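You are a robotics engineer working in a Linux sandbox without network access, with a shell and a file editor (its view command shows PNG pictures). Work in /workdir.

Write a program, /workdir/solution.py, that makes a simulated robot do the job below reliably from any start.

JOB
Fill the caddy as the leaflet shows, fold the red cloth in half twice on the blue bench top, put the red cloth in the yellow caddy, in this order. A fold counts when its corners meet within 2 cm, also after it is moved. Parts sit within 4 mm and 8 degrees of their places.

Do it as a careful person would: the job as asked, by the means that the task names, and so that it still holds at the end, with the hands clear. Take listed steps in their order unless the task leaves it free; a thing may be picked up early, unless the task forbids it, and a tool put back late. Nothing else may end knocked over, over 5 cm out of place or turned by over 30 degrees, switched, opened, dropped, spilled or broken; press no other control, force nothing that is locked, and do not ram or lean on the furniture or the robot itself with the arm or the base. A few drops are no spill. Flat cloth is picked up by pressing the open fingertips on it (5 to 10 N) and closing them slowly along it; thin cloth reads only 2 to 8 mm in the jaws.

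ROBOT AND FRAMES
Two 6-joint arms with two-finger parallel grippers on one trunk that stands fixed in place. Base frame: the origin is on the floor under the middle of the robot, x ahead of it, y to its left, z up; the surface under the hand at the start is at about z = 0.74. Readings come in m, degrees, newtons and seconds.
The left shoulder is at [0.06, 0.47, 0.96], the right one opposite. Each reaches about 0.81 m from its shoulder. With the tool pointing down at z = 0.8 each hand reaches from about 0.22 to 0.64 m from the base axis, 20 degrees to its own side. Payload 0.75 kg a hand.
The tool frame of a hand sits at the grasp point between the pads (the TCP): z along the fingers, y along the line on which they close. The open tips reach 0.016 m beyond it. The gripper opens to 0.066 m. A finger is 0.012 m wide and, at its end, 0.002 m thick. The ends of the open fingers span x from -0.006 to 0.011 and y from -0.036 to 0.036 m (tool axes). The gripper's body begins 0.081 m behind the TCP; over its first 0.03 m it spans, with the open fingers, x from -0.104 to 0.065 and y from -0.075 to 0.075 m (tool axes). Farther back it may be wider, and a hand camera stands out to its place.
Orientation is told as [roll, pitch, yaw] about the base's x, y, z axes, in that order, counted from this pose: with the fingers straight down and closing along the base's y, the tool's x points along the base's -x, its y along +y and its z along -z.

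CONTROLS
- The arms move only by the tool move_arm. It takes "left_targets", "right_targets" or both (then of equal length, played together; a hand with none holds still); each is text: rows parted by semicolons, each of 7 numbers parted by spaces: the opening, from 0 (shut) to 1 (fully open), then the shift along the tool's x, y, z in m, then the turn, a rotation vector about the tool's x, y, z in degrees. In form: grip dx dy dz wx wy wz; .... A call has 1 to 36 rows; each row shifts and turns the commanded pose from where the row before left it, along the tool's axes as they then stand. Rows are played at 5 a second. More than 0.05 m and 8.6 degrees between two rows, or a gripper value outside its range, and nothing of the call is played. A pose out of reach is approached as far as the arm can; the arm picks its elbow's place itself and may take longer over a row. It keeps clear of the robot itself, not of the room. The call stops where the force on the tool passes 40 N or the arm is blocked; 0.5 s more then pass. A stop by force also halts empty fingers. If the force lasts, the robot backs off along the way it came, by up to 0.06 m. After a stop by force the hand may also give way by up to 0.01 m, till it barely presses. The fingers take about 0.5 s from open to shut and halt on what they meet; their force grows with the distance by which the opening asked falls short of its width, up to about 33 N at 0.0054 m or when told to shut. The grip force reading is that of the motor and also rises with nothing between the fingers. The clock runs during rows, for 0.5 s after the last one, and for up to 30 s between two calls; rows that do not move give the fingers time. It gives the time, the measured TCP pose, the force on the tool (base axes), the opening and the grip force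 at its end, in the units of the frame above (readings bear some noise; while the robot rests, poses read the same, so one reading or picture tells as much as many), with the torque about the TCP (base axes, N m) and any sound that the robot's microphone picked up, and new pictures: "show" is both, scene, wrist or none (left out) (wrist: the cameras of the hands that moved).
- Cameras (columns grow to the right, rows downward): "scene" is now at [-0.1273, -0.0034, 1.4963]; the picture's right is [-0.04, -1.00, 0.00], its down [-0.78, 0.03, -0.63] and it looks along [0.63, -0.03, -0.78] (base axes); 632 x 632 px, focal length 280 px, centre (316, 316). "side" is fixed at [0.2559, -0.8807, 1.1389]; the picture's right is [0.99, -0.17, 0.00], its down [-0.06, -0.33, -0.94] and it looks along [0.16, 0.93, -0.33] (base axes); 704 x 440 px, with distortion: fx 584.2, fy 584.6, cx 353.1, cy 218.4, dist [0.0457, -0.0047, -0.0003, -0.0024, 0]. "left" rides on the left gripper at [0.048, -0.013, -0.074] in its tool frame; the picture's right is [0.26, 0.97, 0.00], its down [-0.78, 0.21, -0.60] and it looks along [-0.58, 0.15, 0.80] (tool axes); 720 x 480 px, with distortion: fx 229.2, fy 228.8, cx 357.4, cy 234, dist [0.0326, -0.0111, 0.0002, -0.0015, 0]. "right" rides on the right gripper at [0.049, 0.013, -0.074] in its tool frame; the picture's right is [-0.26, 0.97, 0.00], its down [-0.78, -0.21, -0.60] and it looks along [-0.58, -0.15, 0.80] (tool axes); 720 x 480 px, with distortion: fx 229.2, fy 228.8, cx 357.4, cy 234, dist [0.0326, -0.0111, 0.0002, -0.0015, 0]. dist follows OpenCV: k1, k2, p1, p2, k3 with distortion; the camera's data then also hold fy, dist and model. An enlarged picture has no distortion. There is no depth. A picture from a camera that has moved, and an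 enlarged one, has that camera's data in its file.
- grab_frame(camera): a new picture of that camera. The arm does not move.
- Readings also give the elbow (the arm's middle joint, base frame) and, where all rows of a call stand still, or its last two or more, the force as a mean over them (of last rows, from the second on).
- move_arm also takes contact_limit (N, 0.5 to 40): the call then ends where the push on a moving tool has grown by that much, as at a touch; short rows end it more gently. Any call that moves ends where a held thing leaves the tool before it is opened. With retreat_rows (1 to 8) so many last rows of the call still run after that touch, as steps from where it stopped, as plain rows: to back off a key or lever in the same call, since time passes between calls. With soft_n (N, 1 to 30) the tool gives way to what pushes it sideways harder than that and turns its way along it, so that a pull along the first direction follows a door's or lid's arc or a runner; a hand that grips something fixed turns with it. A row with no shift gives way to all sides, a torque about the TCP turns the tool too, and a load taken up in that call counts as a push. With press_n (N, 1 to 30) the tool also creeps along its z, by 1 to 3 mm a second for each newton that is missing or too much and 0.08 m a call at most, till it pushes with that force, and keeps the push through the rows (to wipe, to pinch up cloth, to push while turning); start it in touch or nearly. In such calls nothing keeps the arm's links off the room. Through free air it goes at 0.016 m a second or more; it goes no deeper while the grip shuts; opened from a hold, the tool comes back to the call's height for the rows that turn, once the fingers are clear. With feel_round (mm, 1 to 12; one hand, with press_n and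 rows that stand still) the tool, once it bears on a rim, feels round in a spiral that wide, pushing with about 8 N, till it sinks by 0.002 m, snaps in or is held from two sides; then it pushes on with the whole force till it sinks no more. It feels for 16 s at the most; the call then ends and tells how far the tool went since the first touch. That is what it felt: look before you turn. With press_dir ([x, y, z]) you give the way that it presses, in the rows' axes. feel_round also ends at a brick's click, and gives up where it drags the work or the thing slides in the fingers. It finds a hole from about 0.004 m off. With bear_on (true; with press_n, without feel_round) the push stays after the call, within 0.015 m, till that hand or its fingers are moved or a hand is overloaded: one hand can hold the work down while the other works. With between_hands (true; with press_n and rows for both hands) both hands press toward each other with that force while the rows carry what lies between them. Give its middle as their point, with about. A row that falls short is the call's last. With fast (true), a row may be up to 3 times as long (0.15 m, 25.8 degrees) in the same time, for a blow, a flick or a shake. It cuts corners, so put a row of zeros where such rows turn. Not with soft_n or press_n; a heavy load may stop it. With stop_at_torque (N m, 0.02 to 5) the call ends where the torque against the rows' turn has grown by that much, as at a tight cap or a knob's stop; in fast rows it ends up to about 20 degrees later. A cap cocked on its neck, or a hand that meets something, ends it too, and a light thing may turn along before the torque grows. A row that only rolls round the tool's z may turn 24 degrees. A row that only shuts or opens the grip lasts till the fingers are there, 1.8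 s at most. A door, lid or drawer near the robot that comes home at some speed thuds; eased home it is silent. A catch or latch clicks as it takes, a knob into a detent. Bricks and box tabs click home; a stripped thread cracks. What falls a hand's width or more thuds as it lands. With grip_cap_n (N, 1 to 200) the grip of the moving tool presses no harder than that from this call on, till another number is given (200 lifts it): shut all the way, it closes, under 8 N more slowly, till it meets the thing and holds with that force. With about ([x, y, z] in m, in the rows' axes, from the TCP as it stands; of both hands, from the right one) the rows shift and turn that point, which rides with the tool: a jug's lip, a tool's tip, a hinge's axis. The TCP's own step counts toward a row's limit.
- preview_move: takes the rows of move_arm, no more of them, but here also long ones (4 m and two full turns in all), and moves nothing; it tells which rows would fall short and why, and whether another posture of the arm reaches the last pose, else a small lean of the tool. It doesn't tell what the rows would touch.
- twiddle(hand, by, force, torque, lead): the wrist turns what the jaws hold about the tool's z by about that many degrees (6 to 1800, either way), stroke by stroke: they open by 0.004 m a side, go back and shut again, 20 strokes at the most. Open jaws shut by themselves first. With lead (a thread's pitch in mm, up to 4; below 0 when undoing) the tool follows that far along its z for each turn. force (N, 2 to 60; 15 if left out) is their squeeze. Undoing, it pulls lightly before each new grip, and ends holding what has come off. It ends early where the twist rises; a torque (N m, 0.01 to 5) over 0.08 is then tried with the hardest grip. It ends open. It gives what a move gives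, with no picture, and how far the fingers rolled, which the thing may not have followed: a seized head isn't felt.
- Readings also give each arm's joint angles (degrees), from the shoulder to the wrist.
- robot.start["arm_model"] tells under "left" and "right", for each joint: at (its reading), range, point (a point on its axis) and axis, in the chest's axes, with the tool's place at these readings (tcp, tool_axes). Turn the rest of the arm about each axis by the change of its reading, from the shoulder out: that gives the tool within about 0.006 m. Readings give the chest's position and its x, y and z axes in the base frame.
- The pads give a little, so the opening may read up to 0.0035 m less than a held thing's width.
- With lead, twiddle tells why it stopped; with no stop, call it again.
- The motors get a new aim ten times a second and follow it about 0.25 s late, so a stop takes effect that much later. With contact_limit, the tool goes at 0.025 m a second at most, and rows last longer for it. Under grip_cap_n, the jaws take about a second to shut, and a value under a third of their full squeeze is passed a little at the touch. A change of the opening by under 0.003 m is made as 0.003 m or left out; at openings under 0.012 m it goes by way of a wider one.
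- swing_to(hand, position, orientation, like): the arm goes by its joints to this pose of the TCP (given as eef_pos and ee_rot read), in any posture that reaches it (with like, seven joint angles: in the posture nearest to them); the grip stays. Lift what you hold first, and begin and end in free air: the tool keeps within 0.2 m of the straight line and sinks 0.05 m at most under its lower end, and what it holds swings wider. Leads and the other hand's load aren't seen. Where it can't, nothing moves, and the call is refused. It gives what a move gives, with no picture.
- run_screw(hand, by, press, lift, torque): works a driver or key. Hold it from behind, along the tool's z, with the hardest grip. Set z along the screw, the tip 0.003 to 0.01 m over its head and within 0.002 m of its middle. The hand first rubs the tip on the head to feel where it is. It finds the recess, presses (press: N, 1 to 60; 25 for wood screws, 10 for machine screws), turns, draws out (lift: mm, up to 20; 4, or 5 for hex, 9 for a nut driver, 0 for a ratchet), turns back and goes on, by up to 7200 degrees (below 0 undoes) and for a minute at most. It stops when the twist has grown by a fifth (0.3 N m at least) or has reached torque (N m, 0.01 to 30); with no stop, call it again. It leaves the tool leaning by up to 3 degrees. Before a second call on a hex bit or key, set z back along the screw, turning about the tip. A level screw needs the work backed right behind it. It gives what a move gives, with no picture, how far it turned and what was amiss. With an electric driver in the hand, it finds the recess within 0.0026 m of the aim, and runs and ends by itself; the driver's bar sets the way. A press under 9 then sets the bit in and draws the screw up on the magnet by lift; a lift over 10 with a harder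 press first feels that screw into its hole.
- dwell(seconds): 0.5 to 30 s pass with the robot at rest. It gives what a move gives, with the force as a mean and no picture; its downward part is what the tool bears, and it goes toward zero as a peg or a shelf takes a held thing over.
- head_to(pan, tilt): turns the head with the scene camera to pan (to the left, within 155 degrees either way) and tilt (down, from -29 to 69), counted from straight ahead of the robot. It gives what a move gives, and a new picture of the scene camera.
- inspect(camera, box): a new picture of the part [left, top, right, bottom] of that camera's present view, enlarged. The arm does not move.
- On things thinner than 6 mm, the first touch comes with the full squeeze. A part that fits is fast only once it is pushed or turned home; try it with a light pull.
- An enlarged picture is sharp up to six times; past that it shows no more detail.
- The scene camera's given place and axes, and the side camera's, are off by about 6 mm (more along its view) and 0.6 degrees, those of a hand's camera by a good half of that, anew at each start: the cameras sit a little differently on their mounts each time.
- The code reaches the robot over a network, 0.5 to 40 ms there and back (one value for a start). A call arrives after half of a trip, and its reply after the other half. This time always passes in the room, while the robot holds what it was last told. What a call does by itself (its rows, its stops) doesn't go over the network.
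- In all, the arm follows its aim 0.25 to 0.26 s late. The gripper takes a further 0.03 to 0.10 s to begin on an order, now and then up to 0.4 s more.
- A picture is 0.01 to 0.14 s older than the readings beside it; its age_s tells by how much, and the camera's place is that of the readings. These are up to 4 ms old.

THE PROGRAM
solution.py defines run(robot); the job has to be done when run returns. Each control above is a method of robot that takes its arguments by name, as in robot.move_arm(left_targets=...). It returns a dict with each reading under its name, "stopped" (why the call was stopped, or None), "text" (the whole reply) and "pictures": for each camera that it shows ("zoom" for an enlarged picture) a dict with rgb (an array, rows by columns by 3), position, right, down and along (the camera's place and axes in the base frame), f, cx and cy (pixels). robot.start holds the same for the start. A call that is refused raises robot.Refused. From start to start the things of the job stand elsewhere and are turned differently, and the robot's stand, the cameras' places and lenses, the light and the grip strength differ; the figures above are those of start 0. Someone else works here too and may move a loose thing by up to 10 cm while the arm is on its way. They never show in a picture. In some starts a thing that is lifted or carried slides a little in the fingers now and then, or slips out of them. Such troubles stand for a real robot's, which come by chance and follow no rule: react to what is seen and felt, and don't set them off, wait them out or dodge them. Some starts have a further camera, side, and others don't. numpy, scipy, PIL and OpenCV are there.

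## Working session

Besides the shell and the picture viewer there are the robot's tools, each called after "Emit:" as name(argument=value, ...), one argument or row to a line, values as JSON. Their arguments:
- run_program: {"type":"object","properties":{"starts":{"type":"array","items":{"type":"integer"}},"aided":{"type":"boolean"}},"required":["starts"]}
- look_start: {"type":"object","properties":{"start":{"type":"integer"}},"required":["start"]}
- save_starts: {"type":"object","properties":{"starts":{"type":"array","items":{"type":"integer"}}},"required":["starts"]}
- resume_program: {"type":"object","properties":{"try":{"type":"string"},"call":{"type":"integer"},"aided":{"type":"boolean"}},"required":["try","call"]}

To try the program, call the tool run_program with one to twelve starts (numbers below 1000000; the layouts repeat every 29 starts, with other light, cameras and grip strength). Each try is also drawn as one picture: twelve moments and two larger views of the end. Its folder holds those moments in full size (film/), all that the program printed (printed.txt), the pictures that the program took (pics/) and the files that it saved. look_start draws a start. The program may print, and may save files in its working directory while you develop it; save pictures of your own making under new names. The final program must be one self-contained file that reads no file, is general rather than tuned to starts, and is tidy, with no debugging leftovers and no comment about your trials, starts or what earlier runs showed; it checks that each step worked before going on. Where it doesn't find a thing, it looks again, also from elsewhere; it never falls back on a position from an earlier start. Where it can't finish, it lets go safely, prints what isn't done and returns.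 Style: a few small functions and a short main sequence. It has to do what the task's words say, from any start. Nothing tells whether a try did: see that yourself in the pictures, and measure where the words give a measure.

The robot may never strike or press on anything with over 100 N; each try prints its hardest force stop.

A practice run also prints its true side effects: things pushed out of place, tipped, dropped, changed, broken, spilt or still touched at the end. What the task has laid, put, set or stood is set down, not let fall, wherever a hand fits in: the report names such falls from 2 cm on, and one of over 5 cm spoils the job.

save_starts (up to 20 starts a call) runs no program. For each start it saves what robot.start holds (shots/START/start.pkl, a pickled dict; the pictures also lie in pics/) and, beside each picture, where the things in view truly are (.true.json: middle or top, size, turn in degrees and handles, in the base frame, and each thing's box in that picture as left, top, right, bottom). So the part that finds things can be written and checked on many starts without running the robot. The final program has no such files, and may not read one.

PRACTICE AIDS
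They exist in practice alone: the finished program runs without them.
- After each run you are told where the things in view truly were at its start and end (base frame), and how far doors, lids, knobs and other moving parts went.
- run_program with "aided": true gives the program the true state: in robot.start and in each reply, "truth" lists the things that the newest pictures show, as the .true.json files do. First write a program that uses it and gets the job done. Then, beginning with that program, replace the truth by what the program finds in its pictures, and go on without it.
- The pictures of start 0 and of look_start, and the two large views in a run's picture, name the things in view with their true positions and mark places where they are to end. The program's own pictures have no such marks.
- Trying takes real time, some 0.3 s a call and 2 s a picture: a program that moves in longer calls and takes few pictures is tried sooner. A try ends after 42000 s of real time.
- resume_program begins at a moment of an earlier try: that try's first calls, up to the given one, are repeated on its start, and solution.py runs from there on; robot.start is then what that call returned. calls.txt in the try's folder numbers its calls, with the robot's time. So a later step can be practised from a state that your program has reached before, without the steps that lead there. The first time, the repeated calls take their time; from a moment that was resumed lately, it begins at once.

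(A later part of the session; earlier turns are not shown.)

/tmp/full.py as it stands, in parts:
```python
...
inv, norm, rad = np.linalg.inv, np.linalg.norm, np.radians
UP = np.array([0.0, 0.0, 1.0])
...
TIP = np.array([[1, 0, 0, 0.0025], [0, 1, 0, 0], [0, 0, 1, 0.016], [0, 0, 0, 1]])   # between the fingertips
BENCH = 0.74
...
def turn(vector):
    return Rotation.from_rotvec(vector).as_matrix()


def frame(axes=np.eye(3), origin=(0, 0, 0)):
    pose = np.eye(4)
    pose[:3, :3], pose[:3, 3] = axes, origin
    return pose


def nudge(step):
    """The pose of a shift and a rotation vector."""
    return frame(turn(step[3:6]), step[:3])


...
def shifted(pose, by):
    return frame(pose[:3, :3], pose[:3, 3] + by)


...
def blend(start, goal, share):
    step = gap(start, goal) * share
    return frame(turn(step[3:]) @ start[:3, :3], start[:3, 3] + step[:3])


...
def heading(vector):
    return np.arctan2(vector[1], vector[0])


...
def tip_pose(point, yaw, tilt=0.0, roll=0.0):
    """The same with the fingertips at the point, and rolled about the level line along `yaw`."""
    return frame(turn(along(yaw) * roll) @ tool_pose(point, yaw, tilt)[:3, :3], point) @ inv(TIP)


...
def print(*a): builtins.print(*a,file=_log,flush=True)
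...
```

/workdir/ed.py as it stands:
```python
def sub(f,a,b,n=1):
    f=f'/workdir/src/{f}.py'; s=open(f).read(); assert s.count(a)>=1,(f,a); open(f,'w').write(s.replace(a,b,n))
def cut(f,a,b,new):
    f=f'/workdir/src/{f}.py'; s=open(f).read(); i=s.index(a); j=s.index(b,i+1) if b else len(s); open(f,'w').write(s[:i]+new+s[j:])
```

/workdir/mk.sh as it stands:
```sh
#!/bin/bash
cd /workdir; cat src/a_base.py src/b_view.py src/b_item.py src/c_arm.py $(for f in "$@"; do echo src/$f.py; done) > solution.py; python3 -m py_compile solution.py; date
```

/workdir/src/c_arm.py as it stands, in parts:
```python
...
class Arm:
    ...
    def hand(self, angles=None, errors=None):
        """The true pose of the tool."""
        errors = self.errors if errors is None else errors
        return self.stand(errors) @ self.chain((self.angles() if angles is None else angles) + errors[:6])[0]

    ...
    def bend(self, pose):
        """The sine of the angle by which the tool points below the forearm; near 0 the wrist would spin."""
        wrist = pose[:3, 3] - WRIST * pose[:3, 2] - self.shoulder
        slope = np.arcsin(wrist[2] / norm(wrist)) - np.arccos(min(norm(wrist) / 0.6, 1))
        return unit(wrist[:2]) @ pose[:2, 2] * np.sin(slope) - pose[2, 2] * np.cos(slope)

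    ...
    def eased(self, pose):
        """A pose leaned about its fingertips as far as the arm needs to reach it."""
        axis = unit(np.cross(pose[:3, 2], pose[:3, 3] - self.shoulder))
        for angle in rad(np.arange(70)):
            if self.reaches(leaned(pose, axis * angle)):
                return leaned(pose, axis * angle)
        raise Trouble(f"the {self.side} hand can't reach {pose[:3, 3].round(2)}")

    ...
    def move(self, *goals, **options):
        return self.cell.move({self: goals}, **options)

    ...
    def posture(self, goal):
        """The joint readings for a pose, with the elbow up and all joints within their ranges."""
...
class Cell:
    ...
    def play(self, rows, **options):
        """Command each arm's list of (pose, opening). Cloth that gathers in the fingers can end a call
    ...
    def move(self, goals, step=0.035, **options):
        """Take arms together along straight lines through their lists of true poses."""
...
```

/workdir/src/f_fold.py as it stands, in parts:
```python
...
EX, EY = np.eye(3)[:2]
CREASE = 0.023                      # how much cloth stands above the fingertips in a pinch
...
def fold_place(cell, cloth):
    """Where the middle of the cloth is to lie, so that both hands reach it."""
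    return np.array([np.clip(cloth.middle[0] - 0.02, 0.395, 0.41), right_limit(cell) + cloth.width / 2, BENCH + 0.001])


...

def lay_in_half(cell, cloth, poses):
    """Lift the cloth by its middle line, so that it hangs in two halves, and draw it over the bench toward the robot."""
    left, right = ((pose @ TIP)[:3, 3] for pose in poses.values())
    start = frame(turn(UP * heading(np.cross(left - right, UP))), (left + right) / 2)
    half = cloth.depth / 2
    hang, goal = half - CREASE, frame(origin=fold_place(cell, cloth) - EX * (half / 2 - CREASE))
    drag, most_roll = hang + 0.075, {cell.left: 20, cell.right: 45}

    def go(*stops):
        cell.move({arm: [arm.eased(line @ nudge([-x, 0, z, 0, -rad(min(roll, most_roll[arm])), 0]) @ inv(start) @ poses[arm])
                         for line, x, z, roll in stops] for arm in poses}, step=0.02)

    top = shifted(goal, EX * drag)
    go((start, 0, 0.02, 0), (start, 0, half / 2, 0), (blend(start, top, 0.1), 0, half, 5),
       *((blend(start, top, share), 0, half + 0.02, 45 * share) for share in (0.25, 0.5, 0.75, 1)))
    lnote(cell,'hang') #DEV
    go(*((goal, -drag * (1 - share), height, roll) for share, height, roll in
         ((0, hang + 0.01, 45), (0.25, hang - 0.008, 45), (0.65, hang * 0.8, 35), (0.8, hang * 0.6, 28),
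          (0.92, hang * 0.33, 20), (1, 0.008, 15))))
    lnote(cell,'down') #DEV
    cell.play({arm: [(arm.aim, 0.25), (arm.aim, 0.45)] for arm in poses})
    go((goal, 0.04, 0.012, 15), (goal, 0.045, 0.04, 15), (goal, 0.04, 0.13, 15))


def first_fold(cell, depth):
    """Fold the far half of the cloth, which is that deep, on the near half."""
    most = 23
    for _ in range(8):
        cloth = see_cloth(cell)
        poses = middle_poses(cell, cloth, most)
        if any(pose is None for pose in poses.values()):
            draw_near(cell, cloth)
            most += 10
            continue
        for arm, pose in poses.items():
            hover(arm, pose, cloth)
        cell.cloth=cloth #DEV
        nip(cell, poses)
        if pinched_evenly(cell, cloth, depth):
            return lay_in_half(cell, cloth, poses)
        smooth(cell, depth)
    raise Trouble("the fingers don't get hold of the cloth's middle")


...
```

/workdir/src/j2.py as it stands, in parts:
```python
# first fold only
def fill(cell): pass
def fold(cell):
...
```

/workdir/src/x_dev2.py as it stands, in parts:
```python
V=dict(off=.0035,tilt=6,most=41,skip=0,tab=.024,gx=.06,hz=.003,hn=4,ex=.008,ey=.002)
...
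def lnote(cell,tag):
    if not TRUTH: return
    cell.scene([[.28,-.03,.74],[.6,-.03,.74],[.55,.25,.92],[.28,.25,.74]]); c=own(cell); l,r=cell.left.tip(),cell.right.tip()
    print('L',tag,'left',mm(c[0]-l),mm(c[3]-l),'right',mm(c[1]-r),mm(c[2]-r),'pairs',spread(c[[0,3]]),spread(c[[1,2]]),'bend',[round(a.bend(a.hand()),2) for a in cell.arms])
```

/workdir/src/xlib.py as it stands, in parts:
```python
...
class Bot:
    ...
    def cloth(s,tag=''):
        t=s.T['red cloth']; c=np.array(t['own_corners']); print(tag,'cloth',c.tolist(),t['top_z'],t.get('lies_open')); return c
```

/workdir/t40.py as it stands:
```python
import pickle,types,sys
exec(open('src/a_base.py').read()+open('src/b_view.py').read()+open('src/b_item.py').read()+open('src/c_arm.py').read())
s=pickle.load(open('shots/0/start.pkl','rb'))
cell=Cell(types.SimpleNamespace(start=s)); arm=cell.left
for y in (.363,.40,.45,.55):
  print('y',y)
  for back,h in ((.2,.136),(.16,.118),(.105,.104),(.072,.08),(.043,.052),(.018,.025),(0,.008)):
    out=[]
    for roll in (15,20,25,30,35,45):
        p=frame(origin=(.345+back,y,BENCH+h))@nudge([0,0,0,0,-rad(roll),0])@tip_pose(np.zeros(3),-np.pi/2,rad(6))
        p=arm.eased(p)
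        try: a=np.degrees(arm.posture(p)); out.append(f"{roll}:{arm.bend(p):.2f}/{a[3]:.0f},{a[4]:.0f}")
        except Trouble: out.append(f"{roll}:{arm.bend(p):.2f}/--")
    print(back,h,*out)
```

```bash
cd /workdir && cat > /tmp/e.py <<'EOF'
from ed import *
cut('f_fold','def lay_in_half(','def first_fold(','''def lay_in_half(cell, cloth, poses):
    """Lift the cloth by its middle line, so that it hangs in two halves, and draw it over the bench toward the robot."""
    left, right = ((pose @ TIP)[:3, 3] for pose in poses.values())
    start = frame(turn(UP * heading(np.cross(left - right, UP))), (left + right) / 2)
    half = cloth.depth / 2
    hang, goal = half - CREASE, frame(origin=fold_place(cell, cloth) - EX * (half / 2 - CREASE))
    top, rolls = shifted(goal, EX * 0.2), {cell.left: rad(30), cell.right: rad(45)}

    def go(*stops):
        cell.move({arm: [arm.eased(line @ nudge([x, 0, z, 0, -rolls[arm] * roll, 0]) @ inv(start) @ poses[arm])
                         for line, x, z, roll in stops] for arm in poses}, step=0.02)

    go((start, 0, 0.02, 0), (start, 0, half / 2, 0), (blend(start, top, 0.1), 0, half, 0.1),
       *((blend(start, top, share), 0, half + 0.02, share) for share in (0.25, 0.5, 0.75, 1)))
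    lnote(cell,'hang') #DEV
    go(*((goal, x, hang * height, roll) for x, height, roll in
         ((0.2, 1.08, 1), (0.165, 0.94, 1), (0.125, 0.82, 0.8), (0.088, 0.63, 0.65), (0.054, 0.41, 0.5),
          (0.024, 0.2, 0.4), (0, 0.063, 0.33))))
    lnote(cell,'down') #DEV
    for _ in range(V.get('again',0)): go((goal,.02,.05,.3),(goal,.08,.12,.45),(goal,.12,half+.02,.66),(goal,.2,half+.02,1)); lnote(cell,'hang'); go(*((goal, x, hang * height, roll) for x, height, roll in ((0.2, 1.08, 1), (0.165, 0.94, 1), (0.125, 0.82, 0.8), (0.088, 0.63, 0.65), (0.054, 0.41, 0.5),(0.024, 0.2, 0.4), (0, 0.063, 0.33)))); lnote(cell,'down') #DEV
    cell.play({arm: [(arm.aim, 0.25), (arm.aim, 0.45)] for arm in poses})
    go((goal, -0.04, 0.012, 0.33), (goal, -0.045, 0.04, 0.33), (goal, -0.04, 0.13, 0.33))


''')
sub('x_dev2',"[round(a.bend(a.hand()),2) for a in cell.arms]","[round(float(a.bend(a.hand())),2) for a in cell.arms]")
sub('j2','def fill(cell): pass',"V['again']=2\ndef fill(cell): pass")
EOF
PYTHONPATH=/workdir python3 /tmp/e.py; cat >> t40.py <<'EOF'
print('out')
for y in (.363,.40,.45,.55):
  for back,h in ((-.04,.012),(-.045,.04),(-.04,.13)):
    out=[]
    for roll in (0,5,10,15):
        p=frame(origin=(.345+back,y,BENCH+h))@nudge([0,0,0,0,-rad(roll),0])@tip_pose(np.zeros(3),-np.pi/2,rad(6))
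        p=arm.eased(p)
        try: a=np.degrees(arm.posture(p)); out.append(f"{roll}:{arm.bend(p):.2f}/{a[3]:.0f},{a[4]:.0f}")
        except Trouble: out.append(f"{roll}:{arm.bend(p):.2f}/--")
    print(y,back,h,*out)
EOF
python3 t40.py | sed -n '/out/,$p'
```

```text
out
0.363 -0.04 0.012 0:0.42/14,24 5:0.32/13,17 10:0.20/10,10 15:0.07/-17,3
0.363 -0.045 0.04 0:0.52/11,30 5:0.42/9,24 10:0.32/5,17 15:0.20/-5,10
0.363 -0.04 0.13 0:0.79/7,51 5:0.73/5,46 10:0.67/3,41 15:0.60/-1,35
0.4 -0.04 0.012 0:0.42/14,24 5:0.31/16,17 10:0.19/21,10 15:0.05/60,2
0.4 -0.045 0.04 0:0.52/12,30 5:0.42/12,24 10:0.31/12,17 15:0.19/12,9
0.4 -0.04 0.13 0:0.80/7,52 5:0.74/7,47 10:0.68/5,41 15:0.61/3,36
0.45 -0.04 0.012 0:0.43/14,25 5:0.32/20,18 10:0.20/32,11 15:0.06/77,6
0.45 -0.045 0.04 0:0.53/12,31 5:0.43/14,25 10:0.32/20,18 15:0.20/32,11
0.45 -0.04 0.13 0:0.81/7,53 5:0.75/8,48 10:0.69/9,43 15:0.62/10,37
0.55 -0.04 0.012 0:0.50/11,29 5:0.40/19,23 10:0.29/33,18 15:0.18/--
0.55 -0.045 0.04 0:0.58/10,35 5:0.50/15,29 10:0.40/24,24 15:0.30/38,20
0.55 -0.04 0.13 0:0.83/7,56 5:0.78/10,51 10:0.72/13,46 15:0.66/18,42
```

```bash
cd /workdir && ./mk.sh d_fill e_haul f_fold x_dev x_dev2 g_main j2
```

```text
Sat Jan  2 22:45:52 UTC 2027
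```

Emit:
run_program(
  starts=[14,15,16,19,21,23,44,45],
  aided=true,
)

```text
start 14: the program ran to its end; ended at 93 s after 73 calls; force stops 0; side effects: none; picture: runs/102_start14/film.png
truly, at the start (base frame, m): red capped bottle middle [0.285, -0.339, 0.782], turned -99.0 degrees; green capped bottle middle [0.22, -0.378, 0.782], turned 176.0 degrees; blue capped bottle middle [0.285, -0.238, 0.782], turned -159.0 degrees; purple capped bottle middle [0.408, -0.484, 0.782], turned 85.0 degrees; small spirit bottle middle [0.252, -0.16, 0.785], turned 67.0 degrees; thermometer case middle [0.606, -0.09, 0.807], turned -92.0 degrees; black labelling marker middle [0.608, -0.042, 0.807], turned -92.0 degrees; red cloth middle [0.387, 0.146, 0.741], its own corners [[0.242, 0.352, 0.741], [0.225, -0.031, 0.742], [0.523, -0.053, 0.741], [0.54, 0.328, 0.741]], 100% lying open; blue bench top top [0.56, 0.005, 0.74], turned -90.0 degrees; yellow caddy top [0.455, -0.272, 0.745], turned -90.0 degrees; yellow caddy middle [0.455, -0.3, 0.757], turned -90.0 degrees; pen stand middle [0.607, -0.066, 0.755], turned -92.0 degrees
truly, at the end (base frame, m): red capped bottle middle [0.285, -0.339, 0.782], turned -99.0 degrees; green capped bottle middle [0.22, -0.378, 0.782], turned 176.0 degrees; blue capped bottle middle [0.285, -0.238, 0.782], turned -159.0 degrees; purple capped bottle middle [0.408, -0.484, 0.782], turned 85.0 degrees; small spirit bottle middle [0.252, -0.16, 0.785], turned 67.0 degrees; thermometer case middle [0.606, -0.09, 0.807], turned -92.0 degrees; black labelling marker middle [0.608, -0.042, 0.807], turned -92.0 degrees; red cloth middle [0.393, 0.197, 0.742], its own corners [[0.459, 0.396, 0.741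], [0.461, 0.016, 0.741], [0.456, 0.002, 0.742], [0.465, 0.383, 0.742]], 54% lying open; blue bench top top [0.56, 0.005, 0.74], turned -90.0 degrees; yellow caddy top [0.455, -0.272, 0.745], turned -90.0 degrees

start 15: the program ran to its end; ended at 97 s after 76 calls; force stops 0; side effects: none; picture: runs/102_start15/film.png
truly, at the start (base frame, m): red capped bottle middle [0.269, -0.39, 0.782], turned 78.0 degrees; green capped bottle middle [0.504, -0.156, 0.782], turned 27.0 degrees; blue capped bottle middle [0.258, -0.124, 0.782], turned -127.0 degrees; purple capped bottle middle [0.266, -0.27, 0.782], turned -100.0 degrees; small spirit bottle middle [0.333, -0.142, 0.785], turned -177.0 degrees; thermometer case middle [0.601, -0.099, 0.807], turned -97.0 degrees; black labelling marker middle [0.606, -0.051, 0.807], turned -97.0 degrees; red cloth middle [0.405, 0.165, 0.741], its own corners [[0.226, 0.342, 0.741], [0.277, -0.037, 0.742], [0.574, -0.007, 0.741], [0.524, 0.372, 0.741]], 100% lying open; blue bench top top [0.56, 0.005, 0.74], turned -90.0 degrees; yellow caddy top [0.47, -0.416, 0.745], turned 52.0 degrees; pen stand middle [0.603, -0.075, 0.755], turned -97.0 degrees; yellow caddy middle [0.487, -0.394, 0.757], turned 52.0 degrees; leaflet middle [0.772, 0.074, 0.873], turned -85.0 degrees
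truly, at the end (base frame, m): red capped bottle middle [0.269, -0.39, 0.782], turned 78.0 degrees; green capped bottle middle [0.504, -0.156, 0.782], turned 27.0 degrees; blue capped bottle middle [0.258, -0.124, 0.782], turned -127.0 degrees; purple capped bottle middle [0.266, -0.27, 0.782], turned -100.0 degrees; small spirit bottle middle [0.333, -0.142, 0.785], turned -177.0 degrees; thermometer case middle [0.601, -0.099, 0.807], turned -97.0 degrees; black labelling marker middle [0.606, -0.051, 0.807], turned -97.0 degrees; red cloth middle [0.405, 0.198, 0.742], its own corners [[0.469, 0.399, 0.741], [0.477, 0.018, 0.741], [0.472, 0.003, 0.742], [0.474, 0.384, 0.743]], 54% lying open; blue bench top top [0.56, 0.005, 0.74], turned -90.0 degrees; yellow caddy top [0.47, -0.416, 0.745], turned 52.0 degrees

start 16: the program ran to its end; ended at 99 s after 73 calls; force stops 0; side effects: none; picture: runs/102_start16/film.png
truly, at the start (base frame, m): red capped bottle middle [0.245, -0.377, 0.782], turned -179.0 degrees; green capped bottle middle [0.29, -0.186, 0.782], turned -55.0 degrees; blue capped bottle middle [0.268, -0.467, 0.782], turned 67.0 degrees; purple capped bottle middle [0.285, -0.256, 0.782], turned -70.0 degrees; small spirit bottle middle [0.296, -0.33, 0.785], turned 51.0 degrees; thermometer case middle [0.594, -0.124, 0.807], turned -88.0 degrees; black labelling marker middle [0.593, -0.076, 0.807], turned -88.0 degrees; red cloth middle [0.383, 0.118, 0.741], its own corners [[0.239, 0.324, 0.741], [0.221, -0.058, 0.742], [0.518, -0.081, 0.741], [0.537, 0.3, 0.741]], 100% lying open; blue bench top top [0.56, 0.005, 0.74], turned -90.0 degrees; yellow caddy top [0.521, -0.32, 0.745], turned -121.0 degrees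; yellow caddy middle [0.507, -0.344, 0.757], turned -121.0 degrees; pen stand middle [0.593, -0.1, 0.755], turned -88.0 degrees; leaflet middle [0.765, 0.106, 0.873], turned -94.0 degrees
truly, at the end (base frame, m): red capped bottle middle [0.245, -0.377, 0.782], turned -179.0 degrees; green capped bottle middle [0.29, -0.186, 0.782], turned -55.0 degrees; blue capped bottle middle [0.268, -0.467, 0.782], turned 67.0 degrees; purple capped bottle middle [0.285, -0.256, 0.782], turned -70.0 degrees; small spirit bottle middle [0.296, -0.33, 0.785], turned 51.0 degrees; thermometer case middle [0.594, -0.124, 0.807], turned -88.0 degrees; black labelling marker middle [0.593, -0.076, 0.807], turned -88.0 degrees; red cloth middle [0.404, 0.199, 0.742], its own corners [[0.47, 0.399, 0.741], [0.472, 0.017, 0.741], [0.472, 0.005, 0.742], [0.473, 0.386, 0.742]], 53% lying open; blue bench top top [0.56, 0.005, 0.74], turned -90.0 degrees; yellow caddy top [0.521, -0.32, 0.745], turned -121.0 degrees

start 19: the program ran to its end; ended at 92 s after 74 calls; force stops 0; side effects: none; picture: runs/102_start19/film.png
truly, at the start (base frame, m): red capped bottle middle [0.289, -0.35, 0.782], turned 92.0 degrees; green capped bottle middle [0.371, -0.133, 0.782], turned 115.0 degrees; blue capped bottle middle [0.24, -0.276, 0.782], turned -91.0 degrees; purple capped bottle middle [0.265, -0.432, 0.782], turned -9.0 degrees; small spirit bottle middle [0.232, -0.227, 0.785], turned -100.0 degrees; thermometer case middle [0.604, -0.099, 0.807], turned -100.0 degrees; black labelling marker middle [0.612, -0.052, 0.807], turned -100.0 degrees; red cloth middle [0.418, 0.088, 0.741], its own corners [[0.254, 0.279, 0.741], [0.274, -0.103, 0.742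], [0.573, -0.097, 0.741], [0.553, 0.285, 0.741]], 100% lying open; blue bench top top [0.56, 0.005, 0.74], turned -90.0 degrees; yellow caddy top [0.509, -0.32, 0.745], turned -172.0 degrees; yellow caddy middle [0.481, -0.324, 0.757], turned -172.0 degrees; pen stand middle [0.608, -0.076, 0.755], turned -100.0 degrees; leaflet middle [0.769, 0.062, 0.873], turned -94.0 degrees
truly, at the end (base frame, m): red capped bottle middle [0.289, -0.35, 0.782], turned 92.0 degrees; green capped bottle middle [0.372, -0.138, 0.782], turned 115.0 degrees; blue capped bottle middle [0.24, -0.276, 0.782], turned -91.0 degrees; purple capped bottle middle [0.265, -0.432, 0.782], turned -9.0 degrees; small spirit bottle middle [0.232, -0.227, 0.785], turned -100.0 degrees; thermometer case middle [0.604, -0.099, 0.807], turned -100.0 degrees; black labelling marker middle [0.612, -0.052, 0.807], turned -100.0 degrees; red cloth middle [0.404, 0.196, 0.742], its own corners [[0.47, 0.397, 0.741], [0.476, 0.017, 0.741], [0.47, 0.004, 0.743], [0.473, 0.383, 0.743]], 53% lying open; blue bench top top [0.56, 0.005, 0.74], turned -90.0 degrees; yellow caddy top [0.509, -0.32, 0.745], turned -172.0 degrees

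start 21: the program ran to its end; ended at 99 s after 78 calls; force stops 0; side effects: none; picture: runs/102_start21/film.png
truly, at the start (base frame, m): red capped bottle middle [0.276, -0.443, 0.782], turned 178.0 degrees; green capped bottle middle [0.284, -0.244, 0.782], turned 101.0 degrees; blue capped bottle middle [0.326, -0.587, 0.782], turned 141.0 degrees; purple capped bottle middle [0.334, -0.172, 0.782], turned 89.0 degrees; small spirit bottle middle [0.439, -0.173, 0.785], turned -179.0 degrees; thermometer case middle [0.614, -0.236, 0.807], turned -87.0 degrees; black labelling marker middle [0.612, -0.188, 0.807], turned -87.0 degrees; red cloth middle [0.377, 0.079, 0.741], its own corners [[0.209, 0.266, 0.741], [0.237, -0.115, 0.742], [0.536, -0.102, 0.741], [0.508, 0.278, 0.741]], 100% lying open; blue bench top top [0.56, -0.045, 0.74], turned -90.0 degrees; yellow caddy top [0.447, -0.434, 0.745], turned 91.0 degrees; yellow caddy middle [0.447, -0.406, 0.757], turned 91.0 degrees; pen stand middle [0.613, -0.212, 0.755], turned -87.0 degrees
truly, at the end (base frame, m): red capped bottle middle [0.276, -0.443, 0.782], turned 178.0 degrees; green capped bottle middle [0.284, -0.244, 0.782], turned 101.0 degrees; blue capped bottle middle [0.326, -0.587, 0.782], turned 141.0 degrees; purple capped bottle middle [0.334, -0.172, 0.782], turned 89.0 degrees; small spirit bottle middle [0.439, -0.173, 0.785], turned -179.0 degrees; thermometer case middle [0.614, -0.236, 0.807], turned -87.0 degrees; black labelling marker middle [0.612, -0.188, 0.807], turned -87.0 degrees; red cloth middle [0.401, 0.194, 0.742], its own corners [[0.468, 0.393, 0.741], [0.469, 0.012, 0.741], [0.467, 0.001, 0.742], [0.47, 0.381, 0.743]], 53%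 lying open; blue bench top top [0.56, -0.045, 0.74], turned -90.0 degrees; yellow caddy top [0.447, -0.434, 0.745], turned 91.0 degrees

start 23: the program ran to its end; ended at 97 s after 75 calls; force stops 0; side effects: none; picture: runs/102_start23/film.png
truly, at the start (base frame, m): red capped bottle middle [0.268, -0.536, 0.782], turned 158.0 degrees; green capped bottle middle [0.476, -0.12, 0.782], turned 154.0 degrees; blue capped bottle middle [0.276, -0.342, 0.782], turned -62.0 degrees; purple capped bottle middle [0.237, -0.421, 0.782], turned -87.0 degrees; small spirit bottle middle [0.385, -0.136, 0.785], turned 146.0 degrees; thermometer case middle [0.615, -0.082, 0.807], turned -71.0 degrees; black labelling marker middle [0.599, -0.037, 0.807], turned -71.0 degrees; red cloth middle [0.385, 0.134, 0.741], its own corners [[0.227, 0.329, 0.741], [0.236, -0.053, 0.742], [0.534, -0.055, 0.741], [0.526, 0.327, 0.741]], 100% lying open; blue bench top top [0.56, 0.005, 0.74], turned -90.0 degrees; yellow caddy top [0.453, -0.36, 0.745], turned 12.0 degrees; pen stand middle [0.607, -0.06, 0.755], turned -71.0 degrees; yellow caddy middle [0.48, -0.354, 0.757], turned 12.0 degrees; leaflet middle [0.773, 0.085, 0.873], turned -90.0 degrees
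truly, at the end (base frame, m): red capped bottle middle [0.268, -0.536, 0.782], turned 158.0 degrees; green capped bottle middle [0.476, -0.12, 0.782], turned 154.0 degrees; blue capped bottle middle [0.276, -0.342, 0.782], turned -62.0 degrees; purple capped bottle middle [0.237, -0.421, 0.782], turned -87.0 degrees; small spirit bottle middle [0.385, -0.136, 0.785], turned 146.0 degrees; thermometer case middle [0.615, -0.082, 0.807], turned -71.0 degrees; black labelling marker middle [0.599, -0.037, 0.807], turned -71.0 degrees; red cloth middle [0.384, 0.172, 0.743], its own corners [[0.459, 0.37, 0.741], [0.443, -0.013, 0.741], [0.439, -0.023, 0.742], [0.461, 0.357, 0.743]], 53% lying open; blue bench top top [0.56, 0.005, 0.74], turned -90.0 degrees; yellow caddy top [0.453, -0.36, 0.745], turned 12.0 degrees

start 44: the program ran to its end; ended at 97 s after 76 calls; force stops 0; side effects: none; picture: runs/102_start44/film.png
truly, at the start (base frame, m): red capped bottle middle [0.269, -0.39, 0.782], turned 78.0 degrees; green capped bottle middle [0.504, -0.156, 0.782], turned 27.0 degrees; blue capped bottle middle [0.258, -0.124, 0.782], turned -127.0 degrees; purple capped bottle middle [0.266, -0.27, 0.782], turned -100.0 degrees; small spirit bottle middle [0.333, -0.142, 0.785], turned -177.0 degrees; thermometer case middle [0.601, -0.099, 0.807], turned -97.0 degrees; black labelling marker middle [0.606, -0.051, 0.807], turned -97.0 degrees; red cloth middle [0.405, 0.165, 0.741], its own corners [[0.226, 0.342, 0.741], [0.277, -0.037, 0.742], [0.574, -0.007, 0.741], [0.524, 0.372, 0.741]], 100% lying open; blue bench top top [0.56, 0.005, 0.74], turned -90.0 degrees; yellow caddy top [0.47, -0.416, 0.745], turned 52.0 degrees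; yellow caddy middle [0.487, -0.394, 0.757], turned 52.0 degrees; pen stand middle [0.603, -0.075, 0.755], turned -97.0 degrees
truly, at the end (base frame, m): red capped bottle middle [0.269, -0.39, 0.782], turned 78.0 degrees; green capped bottle middle [0.504, -0.156, 0.782], turned 27.0 degrees; blue capped bottle middle [0.258, -0.124, 0.782], turned -127.0 degrees; purple capped bottle middle [0.266, -0.27, 0.782], turned -100.0 degrees; small spirit bottle middle [0.333, -0.142, 0.785], turned -177.0 degrees; thermometer case middle [0.601, -0.099, 0.807], turned -97.0 degrees; black labelling marker middle [0.606, -0.051, 0.807], turned -97.0 degrees; red cloth middle [0.403, 0.199, 0.743], its own corners [[0.474, 0.397, 0.741], [0.459, 0.014, 0.741], [0.463, 0.004, 0.742], [0.478, 0.385, 0.742]], 53% lying open; blue bench top top [0.56, 0.005, 0.74], turned -90.0 degrees; yellow caddy top [0.47, -0.416, 0.745], turned 52.0 degrees

start 45: the program ran to its end; ended at 96 s after 73 calls; force stops 0; side effects: none; picture: runs/102_start45/film.png
truly, at the start (base frame, m): red capped bottle middle [0.245, -0.377, 0.782], turned -179.0 degrees; green capped bottle middle [0.29, -0.186, 0.782], turned -55.0 degrees; blue capped bottle middle [0.268, -0.467, 0.782], turned 67.0 degrees; purple capped bottle middle [0.285, -0.256, 0.782], turned -70.0 degrees; small spirit bottle middle [0.296, -0.33, 0.785], turned 51.0 degrees; thermometer case middle [0.594, -0.124, 0.807], turned -88.0 degrees; black labelling marker middle [0.593, -0.076, 0.807], turned -88.0 degrees; red cloth middle [0.383, 0.118, 0.741], its own corners [[0.239, 0.324, 0.741], [0.221, -0.058, 0.742], [0.518, -0.081, 0.741], [0.537, 0.3, 0.741]], 100% lying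 open; blue bench top top [0.56, 0.005, 0.74], turned -90.0 degrees; yellow caddy top [0.521, -0.32, 0.745], turned -121.0 degrees; yellow caddy middle [0.507, -0.344, 0.757], turned -121.0 degrees; pen stand middle [0.593, -0.1, 0.755], turned -88.0 degrees
truly, at the end (base frame, m): red capped bottle middle [0.245, -0.377, 0.782], turned -179.0 degrees; green capped bottle middle [0.29, -0.186, 0.782], turned -55.0 degrees; blue capped bottle middle [0.268, -0.467, 0.782], turned 67.0 degrees; purple capped bottle middle [0.285, -0.256, 0.782], turned -70.0 degrees; small spirit bottle middle [0.296, -0.33, 0.785], turned 51.0 degrees; thermometer case middle [0.594, -0.124, 0.807], turned -88.0 degrees; black labelling marker middle [0.593, -0.076, 0.807], turned -88.0 degrees; red cloth middle [0.399, 0.204, 0.742], its own corners [[0.465, 0.404, 0.741], [0.467, 0.022, 0.741], [0.468, 0.01, 0.742], [0.468, 0.391, 0.742]], 54% lying open; blue bench top top [0.56, 0.005, 0.74], turned -90.0 degrees; yellow caddy top [0.521, -0.32, 0.745], turned -121.0 degrees
```

```bash
cd /workdir && for d in runs/102_start*; do echo "== $d"; grep -hE "^(Q|L|TEXT|drawn|C see) " $d/log.txt | sed 's/bend.*//' | tail -n +2 | cut -c1-150; done
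```

```text
== runs/102_start14
C see 30.4 [250, 342, 1] rel [[-15, -383, 1], [283, -404, 0], [298, -23, 0]] S 493 pairs 299 299 0.743 1.0 
Q | t6 3 [23, 23] =3 g26 | t6 -6 [18, 24] =0 g26
drawn [21, 14]
L hang left [5, 28, -128] [21, 14, -121] right [10, -8, -132] [23, -24, -119] pairs 22 24 
L down left [124, 24, -9] [128, 12, -8] right [126, -10, -7] [129, -21, -6] pairs 13 11 
L hang left [9, 24, -129] [19, 12, -122] right [9, -9, -133] [19, -26, -120] pairs 17 24 
L down left [125, 23, -8] [129, 11, -7] right [128, -10, -5] [126, -23, -5] pairs 13 13 
L hang left [16, 25, -128] [20, 12, -122] right [1, -10, -132] [21, -27, -119] pairs 15 29 
L down left [122, 25, -10] [128, 11, -9] right [129, -8, -5] [124, -22, -4] pairs 15 15 
C see 91.2 [467, 387, 1] rel [[4, -380, 0], [-1, -394, 1], [6, -13, 1]] S 394 pairs 14 15 0.759 0.54 
== runs/102_start15
C see 29.6 [231, 341, 1] rel [[47, -380, 1], [344, -353, 0], [298, 27, 0]] S 493 pairs 300 299 0.743 1.0 
Q | t6 -8 [21, 23] =-7 g26 | t6 -13 [16, 23] =-5 g26
drawn [18, 11]
L hang left [6, 30, -128] [25, 18, -124] right [15, -6, -130] [28, -23, -117] pairs 23 24 
L down left [127, 32, -8] [133, 17, -6] right [132, -4, -8] [128, -17, -8] pairs 16 14 
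L hang left [9, 31, -129] [20, 17, -125] right [10, -7, -130] [26, -21, -117] pairs 17 25 
L down left [128, 35, -8] [133, 21, -6] right [132, -4, -6] [128, -17, -5] pairs 15 15 
L hang left [10, 31, -130] [26, 17, -125] right [5, -8, -130] [21, -23, -117] pairs 21 25 
L down left [129, 33, -7] [134, 19, -5] right [133, -2, -6] [127, -17, -5] pairs 15 16 
C see 94.8 [474, 395, 1] rel [[4, -381, 0], [-2, -396, 1], [5, -15, 2]] S 396 pairs 16 16 0.759 0.54 
== runs/102_start16
C see 30.8 [237, 315, 1] rel [[-16, -382, 1], [281, -404, 0], [298, -23, 0]] S 492 pairs 299 298 0.743 1.0 
Q | t6 12 [22, 22] =11 g24 | t6 2 [20, 22] =4 g24
drawn [21, 18]
L hang left [1, 29, -130] [14, 17, -124] right [9, -6, -131] [22, -21, -118] pairs 19 24 
L down left [121, 31, -9] [123, 19, -8] right [124, -9, -8] [126, -20, -7] pairs 12 11 
L hang left [1, 28, -131] [18, 16, -125] right [3, -9, -132] [23, -23, -118] pairs 22 28 
L down left [120, 29, -9] [123, 17, -7] right [125, -9, -6] [126, -20, -5] pairs 13 11 
L hang left [-2, 29, -130] [21, 16, -124] right [1, -8, -132] [22, -23, -118] pairs 27 29 
L down left [121, 30, -8] [123, 18, -7] right [125, -9, -9] [125, -21, -8] pairs 12 12 
C see 95.3 [467, 391, 1] rel [[4, -382, 0], [4, -394, 1], [3, -13, 1]] S 394 pairs 13 12 0.759 0.53 
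== runs/102_start19
C see 30.9 [257, 272, 1] rel [[16, -382, 1], [315, -379, 0], [299, 3, 0]] S 493 pairs 299 299 0.743 1.0 
Q | t6 -3 [20, 23] =0 g26 | t6 -3 [17, 22] =1 g23
drawn [19, 15]
L hang left [9, 28, -130] [30, 16, -123] right [8, -11, -134] [28, -24, -120] pairs 25 28 
L down left [129, 30, -10] [131, 16, -8] right [129, -10, -8] [123, -22, -6] pairs 14 14 
L hang left [8, 28, -131] [31, 15, -124] right [-1, -10, -134] [29, -24, -120] pairs 27 36 
L down left [128, 30, -10] [131, 16, -8] right [130, -8, -7] [126, -20, -6] pairs 14 13 
L hang left [8, 29, -131] [33, 16, -124] right [4, -9, -134] [28, -23, -120] pairs 29 31 
L down left [130, 29, -9] [132, 15, -7] right [129, -9, -9] [123, -21, -7] pairs 14 14 
C see 90.5 [474, 388, 1] rel [[2, -380, 0], [-4, -393, 2], [3, -14, 2]] S 393 pairs 14 14 0.759 0.53 
== runs/102_start21
C see 30.5 [213, 262, 1] rel [[29, -381, 1], [328, -367, 0], [299, 13, 0]] S 492 pairs 299 299 0.743 1.0 
Q | t6 2 [23, 24] =4 g26 | t6 -4 [18, 22] =0 g26
drawn [19, 12]
L hang left [4, 26, -129] [24, 12, -123] right [12, -13, -130] [23, -27, -117] pairs 25 22 
L down left [123, 27, -8] [126, 12, -6] right [129, -10, -8] [125, -22, -6] pairs 15 13 
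L hang left [2, 27, -129] [15, 14, -124] right [2, -12, -131] [18, -26, -117] pairs 19 25 
L down left [124, 27, -8] [125, 13, -6] right [130, -9, -9] [124, -21, -7] pairs 14 14 
L hang left [9, 26, -129] [25, 12, -123] right [9, -12, -131] [22, -26, -117] pairs 22 24 
L down left [123, 26, -10] [124, 13, -8] right [128, -11, -5] [127, -22, -4] pairs 13 11 
C see 96.8 [471, 390, 1] rel [[2, -381, 0], [0, -392, 1], [2, -12, 2]] S 392 pairs 12 11 0.759 0.53 
== runs/102_start23
C see 30.3 [246, 342, 1] rel [[6, -382, 1], [304, -387, 0], [299, -5, 0]] S 492 pairs 299 298 0.743 1.0 
Q | t6 -14 [18, 23] =-9 g26 | t6 -27 [13, 29] =-11 g22
drawn [19, 9]
L hang left [8, 21, -129] [29, 10, -123] right [16, -16, -134] [41, -25, -119] pairs 24 31 
L down left [129, 25, -8] [132, 12, -6] right [134, -10, -8] [129, -19, -6] pairs 13 10 
L hang left [5, 24, -129] [31, 14, -123] right [2, -11, -134] [34, -23, -123] pairs 28 36 
L down left [130, 26, -9] [133, 14, -7] right [135, -9, -8] [131, -19, -6] pairs 13 11 
L hang left [13, 25, -130] [25, 13, -124] right [4, -10, -134] [37, -22, -120] pairs 18 38 
L down left [131, 26, -8] [134, 13, -6] right [136, -8, -8] [130, -19, -6] pairs 13 13 
C see 95.6 [478, 381, 1] rel [[-19, -383, 0], [-24, -393, 1], [2, -13, 2]] S 394 pairs 13 11 0.767 0.53 
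== runs/102_start44
C see 29.6 [226, 333, 1] rel [[47, -380, 1], [344, -353, 0], [298, 27, 0]] S 493 pairs 300 299 0.743 1.0 
Q | t6 -5 [21, 23] =-2 g24 | t6 -7 [18, 24] =-2 g24
drawn [18, 14]
L hang left [5, 31, -128] [30, 21, -122] right [7, -7, -131] [34, -17, -122] pairs 27 30 
L down left [127, 31, -8] [129, 21, -7] right [125, -9, -8] [129, -17, -7] pairs 10 9 
L hang left [-2, 31, -128] [14, 21, -124] right [-4, -7, -132] [16, -17, -123] pairs 19 24 
L down left [127, 31, -8] [129, 20, -7] right [126, -8, -8] [128, -17, -7] pairs 11 9 
L hang left [10, 32, -128] [29, 20, -123] right [-1, -6, -134] [24, -18, -123] pairs 23 30 
L down left [127, 32, -8] [130, 20, -7] right [129, -7, -7] [126, -18, -7] pairs 12 11 
C see 94.4 [474, 386, 1] rel [[-19, -383, 0], [-15, -393, 1], [4, -12, 1]] S 393 pairs 13 11 0.761 0.53 
== runs/102_start45
C see 30.3 [240, 312, 1] rel [[-18, -382, 1], [279, -405, 0], [298, -24, 0]] S 492 pairs 299 298 0.743 1.0 
Q | t6 11 [20, 23] =13 g24 | t6 1 [19, 22] =5 g24
drawn [18, 18]
L hang left [-1, 29, -131] [16, 16, -125] right [8, -9, -131] [23, -23, -118] pairs 22 24 
L down left [120, 30, -8] [123, 18, -7] right [125, -7, -5] [126, -19, -4] pairs 12 12 
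L hang left [-7, 27, -132] [22, 15, -125] right [5, -9, -132] [20, -23, -118] pairs 32 25 
L down left [120, 32, -9] [123, 19, -8] right [124, -7, -8] [125, -19, -7] pairs 13 12 
L hang left [-4, 29, -131] [19, 16, -125] right [5, -8, -132] [17, -23, -118] pairs 27 24 
L down left [119, 30, -10] [123, 17, -9] right [124, -8, -9] [125, -20, -8] pairs 14 12 
C see 93.0 [466, 392, 1] rel [[2, -382, 0], [3, -394, 1], [3, -13, 1]] S 394 pairs 13 12 0.759 0.54 
```

```bash
cd /workdir && sed -n '/^class Cloth/,$p' src/b_view.py src/b_item.py | head -130
```

```text
class Cloth:
    """The cloth as a picture shows it. Its corners go near left, near right, far right, far left."""

    def __init__(self, view):
        self.view, self.outline = view, view.outline(redness(view.rgb) > 0.2, BENCH + 0.002)
        angle = rad((cv2.minAreaRect(self.outline[:, :2].astype(np.float32))[2] + 45) % 90 - 45)
        self.corners = np.array([self.outline[np.argmax(self.outline @ along(angle + way))]
                                 for way in rad([135, 225, 315, 45])])
        self.middle = self.corners.mean(0)
        self.leftward = unit(self.corners[0] - self.corners[1])
        self.ahead = np.cross(self.leftward, UP)
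        self.width = norm(self.corners[0] - self.corners[1])
        self.sides = norm(self.corners[[3, 2]] - self.corners[[0, 1]], axis=1)
        self.depth = self.sides.max()

    def rim(self, point, way):
        """Where the outline is met from a point within it, along a way."""
        offsets = self.outline - point
        ahead = offsets[(np.abs(offsets @ np.cross(UP, way)) < 0.02) & (offsets @ way > 0)] @ way
        if not len(ahead):
            raise Trouble("the cloth is out of shape")
        return point + way * np.median(ahead)

    def side_frame(self, right, length):
        """A frame at a right corner, with its y along the near or far side there, fitted over some length."""
        across, onward = ((self.outline - self.corners[right]) @ way for way in (self.leftward, self.ahead))
        side = (np.abs(onward) < 0.035) & (across > 0.02) & (across < length)
        if side.sum() < 10:
            raise Trouble("the cloth is out of shape")
        return on_bench(self.corner(right), heading(self.ahead) - np.polyfit(across[side], onward[side], 1)[0])

    def corner(self, which, later=None):
        """A corner of the box that holds all the layers there, in this picture or a later one."""
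        ways, outline = np.array([self.ahead, self.leftward]), (Cloth(later) if later else self).outline
        ways *= np.sign(ways @ (self.corners[which] - self.middle))[:, None]
        corner = outline[np.argmax(outline @ ways.sum(0))]
        near = outline[norm(outline - corner, axis=1) < 0.04]
        return np.percentile(near @ ways.T, 92, axis=0) @ ways + UP * BENCH

    def shows(self, view):
        """Whether another picture has red all over the cloth's inner part, wherever no finger hides it."""
        rgb = sample(view.rgb, view.pixel(0.7 * self.outline[None] + 0.3 * self.middle))
        red = redness(rgb)[rgb.max(-1) > 70] > 0.2
        return red.sum() > 0.9 * len(red)

    def fit(self, view):
        """The camera pose from which the outline looks as it does, its information, and the edges met."""
        red, edges = redness(view.rgb), np.stack([self.outline[:-12:8], self.outline[12::8]])

        def strength(pixels):
            rows = sample(red, pixels)
            return (rows[:, :-4] - rows[:, 4:]) / 0.1 * (sample(view.rgb.max(2), pixels)[:, 4:] > 70)

        x, information, met = fit_edges(lambda x: view.pixel(edges, view.pose @ nudge(x)),
                                        strength, np.repeat([0.008, 0.015], 3), (24, 12, 6, 4))
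        return view.pose @ nudge(x), information, met


def find_brink(view, xs, ys):
    """Which of the ys is the bench's left edge, where its blue gives way to the pale wall beyond."""
    rgb = sample(view.rgb, view.pixel(np.stack(np.broadcast_arrays(xs[:, None], ys, BENCH), -1)))
    inner, outer = rgb[:, :-8] + 1, rgb[:, 8:] + 1
    steps = np.log(outer[..., 0] / inner[..., 0])
    fading = np.log(inner[..., 2] / outer[..., 2]) + steps
    steps = np.where((inner[..., 2] > 1.2 * inner[..., 0]) & (inner[..., 2] > 70) & (fading > 0.1), steps, 0)
    score = np.convolve(np.nan_to_num(steps).clip(0).mean(0), np.ones(5) / 5, "same")
    if score.max() < 0.03:
        raise Trouble("the bench's edge isn't in view")
    return ys[4 + score.argmax()]
# ---------------------------------------------------------------- the parts

Part = collections.namedtuple("Part", "name cap body height radius shoulder cap_radius cap_foot grip")
BOTTLE = (0.085, 0.0177, 0.06, 0.0135, 0.07, 0.087)
PEN = (0.125, 0.0067, 0.1, 0.0077, 0.1, 0.114)
PARTS = [*(Part(colour, colour, "white", *BOTTLE) for colour in ("purple", "blue", "green", "red")),
         Part("spirit", "black", "black", 0.089, 0.0124, 0.062, 0.0095, 0.072, 0.089),
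         Part("thermometer", "orange", "grey", *PEN), Part("marker", "black", "black", *PEN)]

PALETTE = [                         # how things show, in shade and in gloss
    ("bench", 130, 155, 180), ("bench", 158, 176, 200), ("white", 215, 215, 215), ("grey", 115, 120, 132),
    ("black", 55, 52, 56), ("black", 85, 84, 90), ("yellow", 200, 175, 50), ("yellow", 235, 225, 150),
    ("yellow", 160, 130, 30), ("orange", 225, 135, 50), ("orange", 230, 160, 95), ("purple", 170, 88, 208),
    ("blue", 70, 125, 215), ("blue", 105, 155, 230), ("green", 80, 187, 117), ("red", 217, 86, 85),
    ("red", 225, 135, 133)]


def colours(view):
    """For each pixel, the name of the nearest colour of the palette; the bench sets the white balance."""
    def tone(rgb):
        return np.log(np.asarray(rgb) + 12) @ [[1.6, 0, 0.15], [-1.6, 1, 0.15], [0, -1, 0.15]]

    ahead = view.on_plane(np.indices(view.rgb.shape[:2])[::-1].transpose(1, 2, 0), BENCH)[..., 0]
    bench = view.rgb[(view.rgb[..., 2] > 1.1 * view.rgb[..., 0] + 5) & (ahead > 0.25) & (ahead < 0.85)]
    gains = PALETTE[0][1:] / np.median(bench, 0) if len(bench) else np.ones(3)
    tones = tone(view.rgb * np.sqrt(gains * gains.mean()))
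    return np.array([name for name, *_ in PALETTE])[np.argmin([norm(tones - tone(rgb), axis=2) for _, *rgb in PALETTE], 0)]


def coverage(view, mask, feet, heights, widths):
    """For each foot of a standing part, the share of points at these heights and sideways offsets that fall on the mask."""
    sides = unit(np.cross(UP, feet - view.pose[:3, 3]))[:, None]
    height, width = np.array(list(itertools.product(heights, widths))).T[..., None]
    return np.nan_to_num(sample(mask.astype(np.float32), view.pixel(feet[:, None] + UP * height + sides * width))).mean(1)


def likeness(view, masks, part, feet):
    """For each foot, how well the colours on and round the part's cap and body fit, from 0 to 1."""
    def share(which, heights, widths):
        return coverage(view, masks[which], feet, heights, widths)

    cap, body = np.linspace(part.cap_foot, part.height, 4), np.linspace(part.height - 0.08, part.cap_foot - 0.025, 5)
    inside, outside = np.array([-0.7, 0, 0.7]), np.array([-1, 1])
    return (share(0, cap, inside * part.cap_radius) * (0.4 + 0.6 * share(1, body, inside * part.radius))
            * (1 - share(0, cap, outside * (part.cap_radius + 0.004)))
            * (1 - share(0, [part.height + 1.5 * part.cap_radius + 0.004], inside * part.cap_radius) / 2)
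            * (1 - share(1, body, outside * (part.radius + 0.004))))


def find_part(view, part):
    """The likeliest poses of a standing part in a picture, best first."""
    tones = colours(view)
    masks, cap = (tones == part.cap, tones == part.body), (part.cap_foot + part.height) / 2
    feet = view.on_plane(np.argwhere(masks[0][::2, ::2])[:, ::-1] * 2, BENCH + 0.002 + cap) - UP * cap
    feet = feet[(feet[:, 0] > 0.17) & (feet[:, 0] < 0.8)][:30000]
    scores = likeness(view, masks, part, feet) if len(feet) else np.zeros(1)
    for _ in range(4):
        if scores.max() > 0.15:
            yield frame(origin=feet[scores.argmax()])
            scores = scores * (norm(feet - feet[scores.argmax()], axis=1) > 0.03)
```

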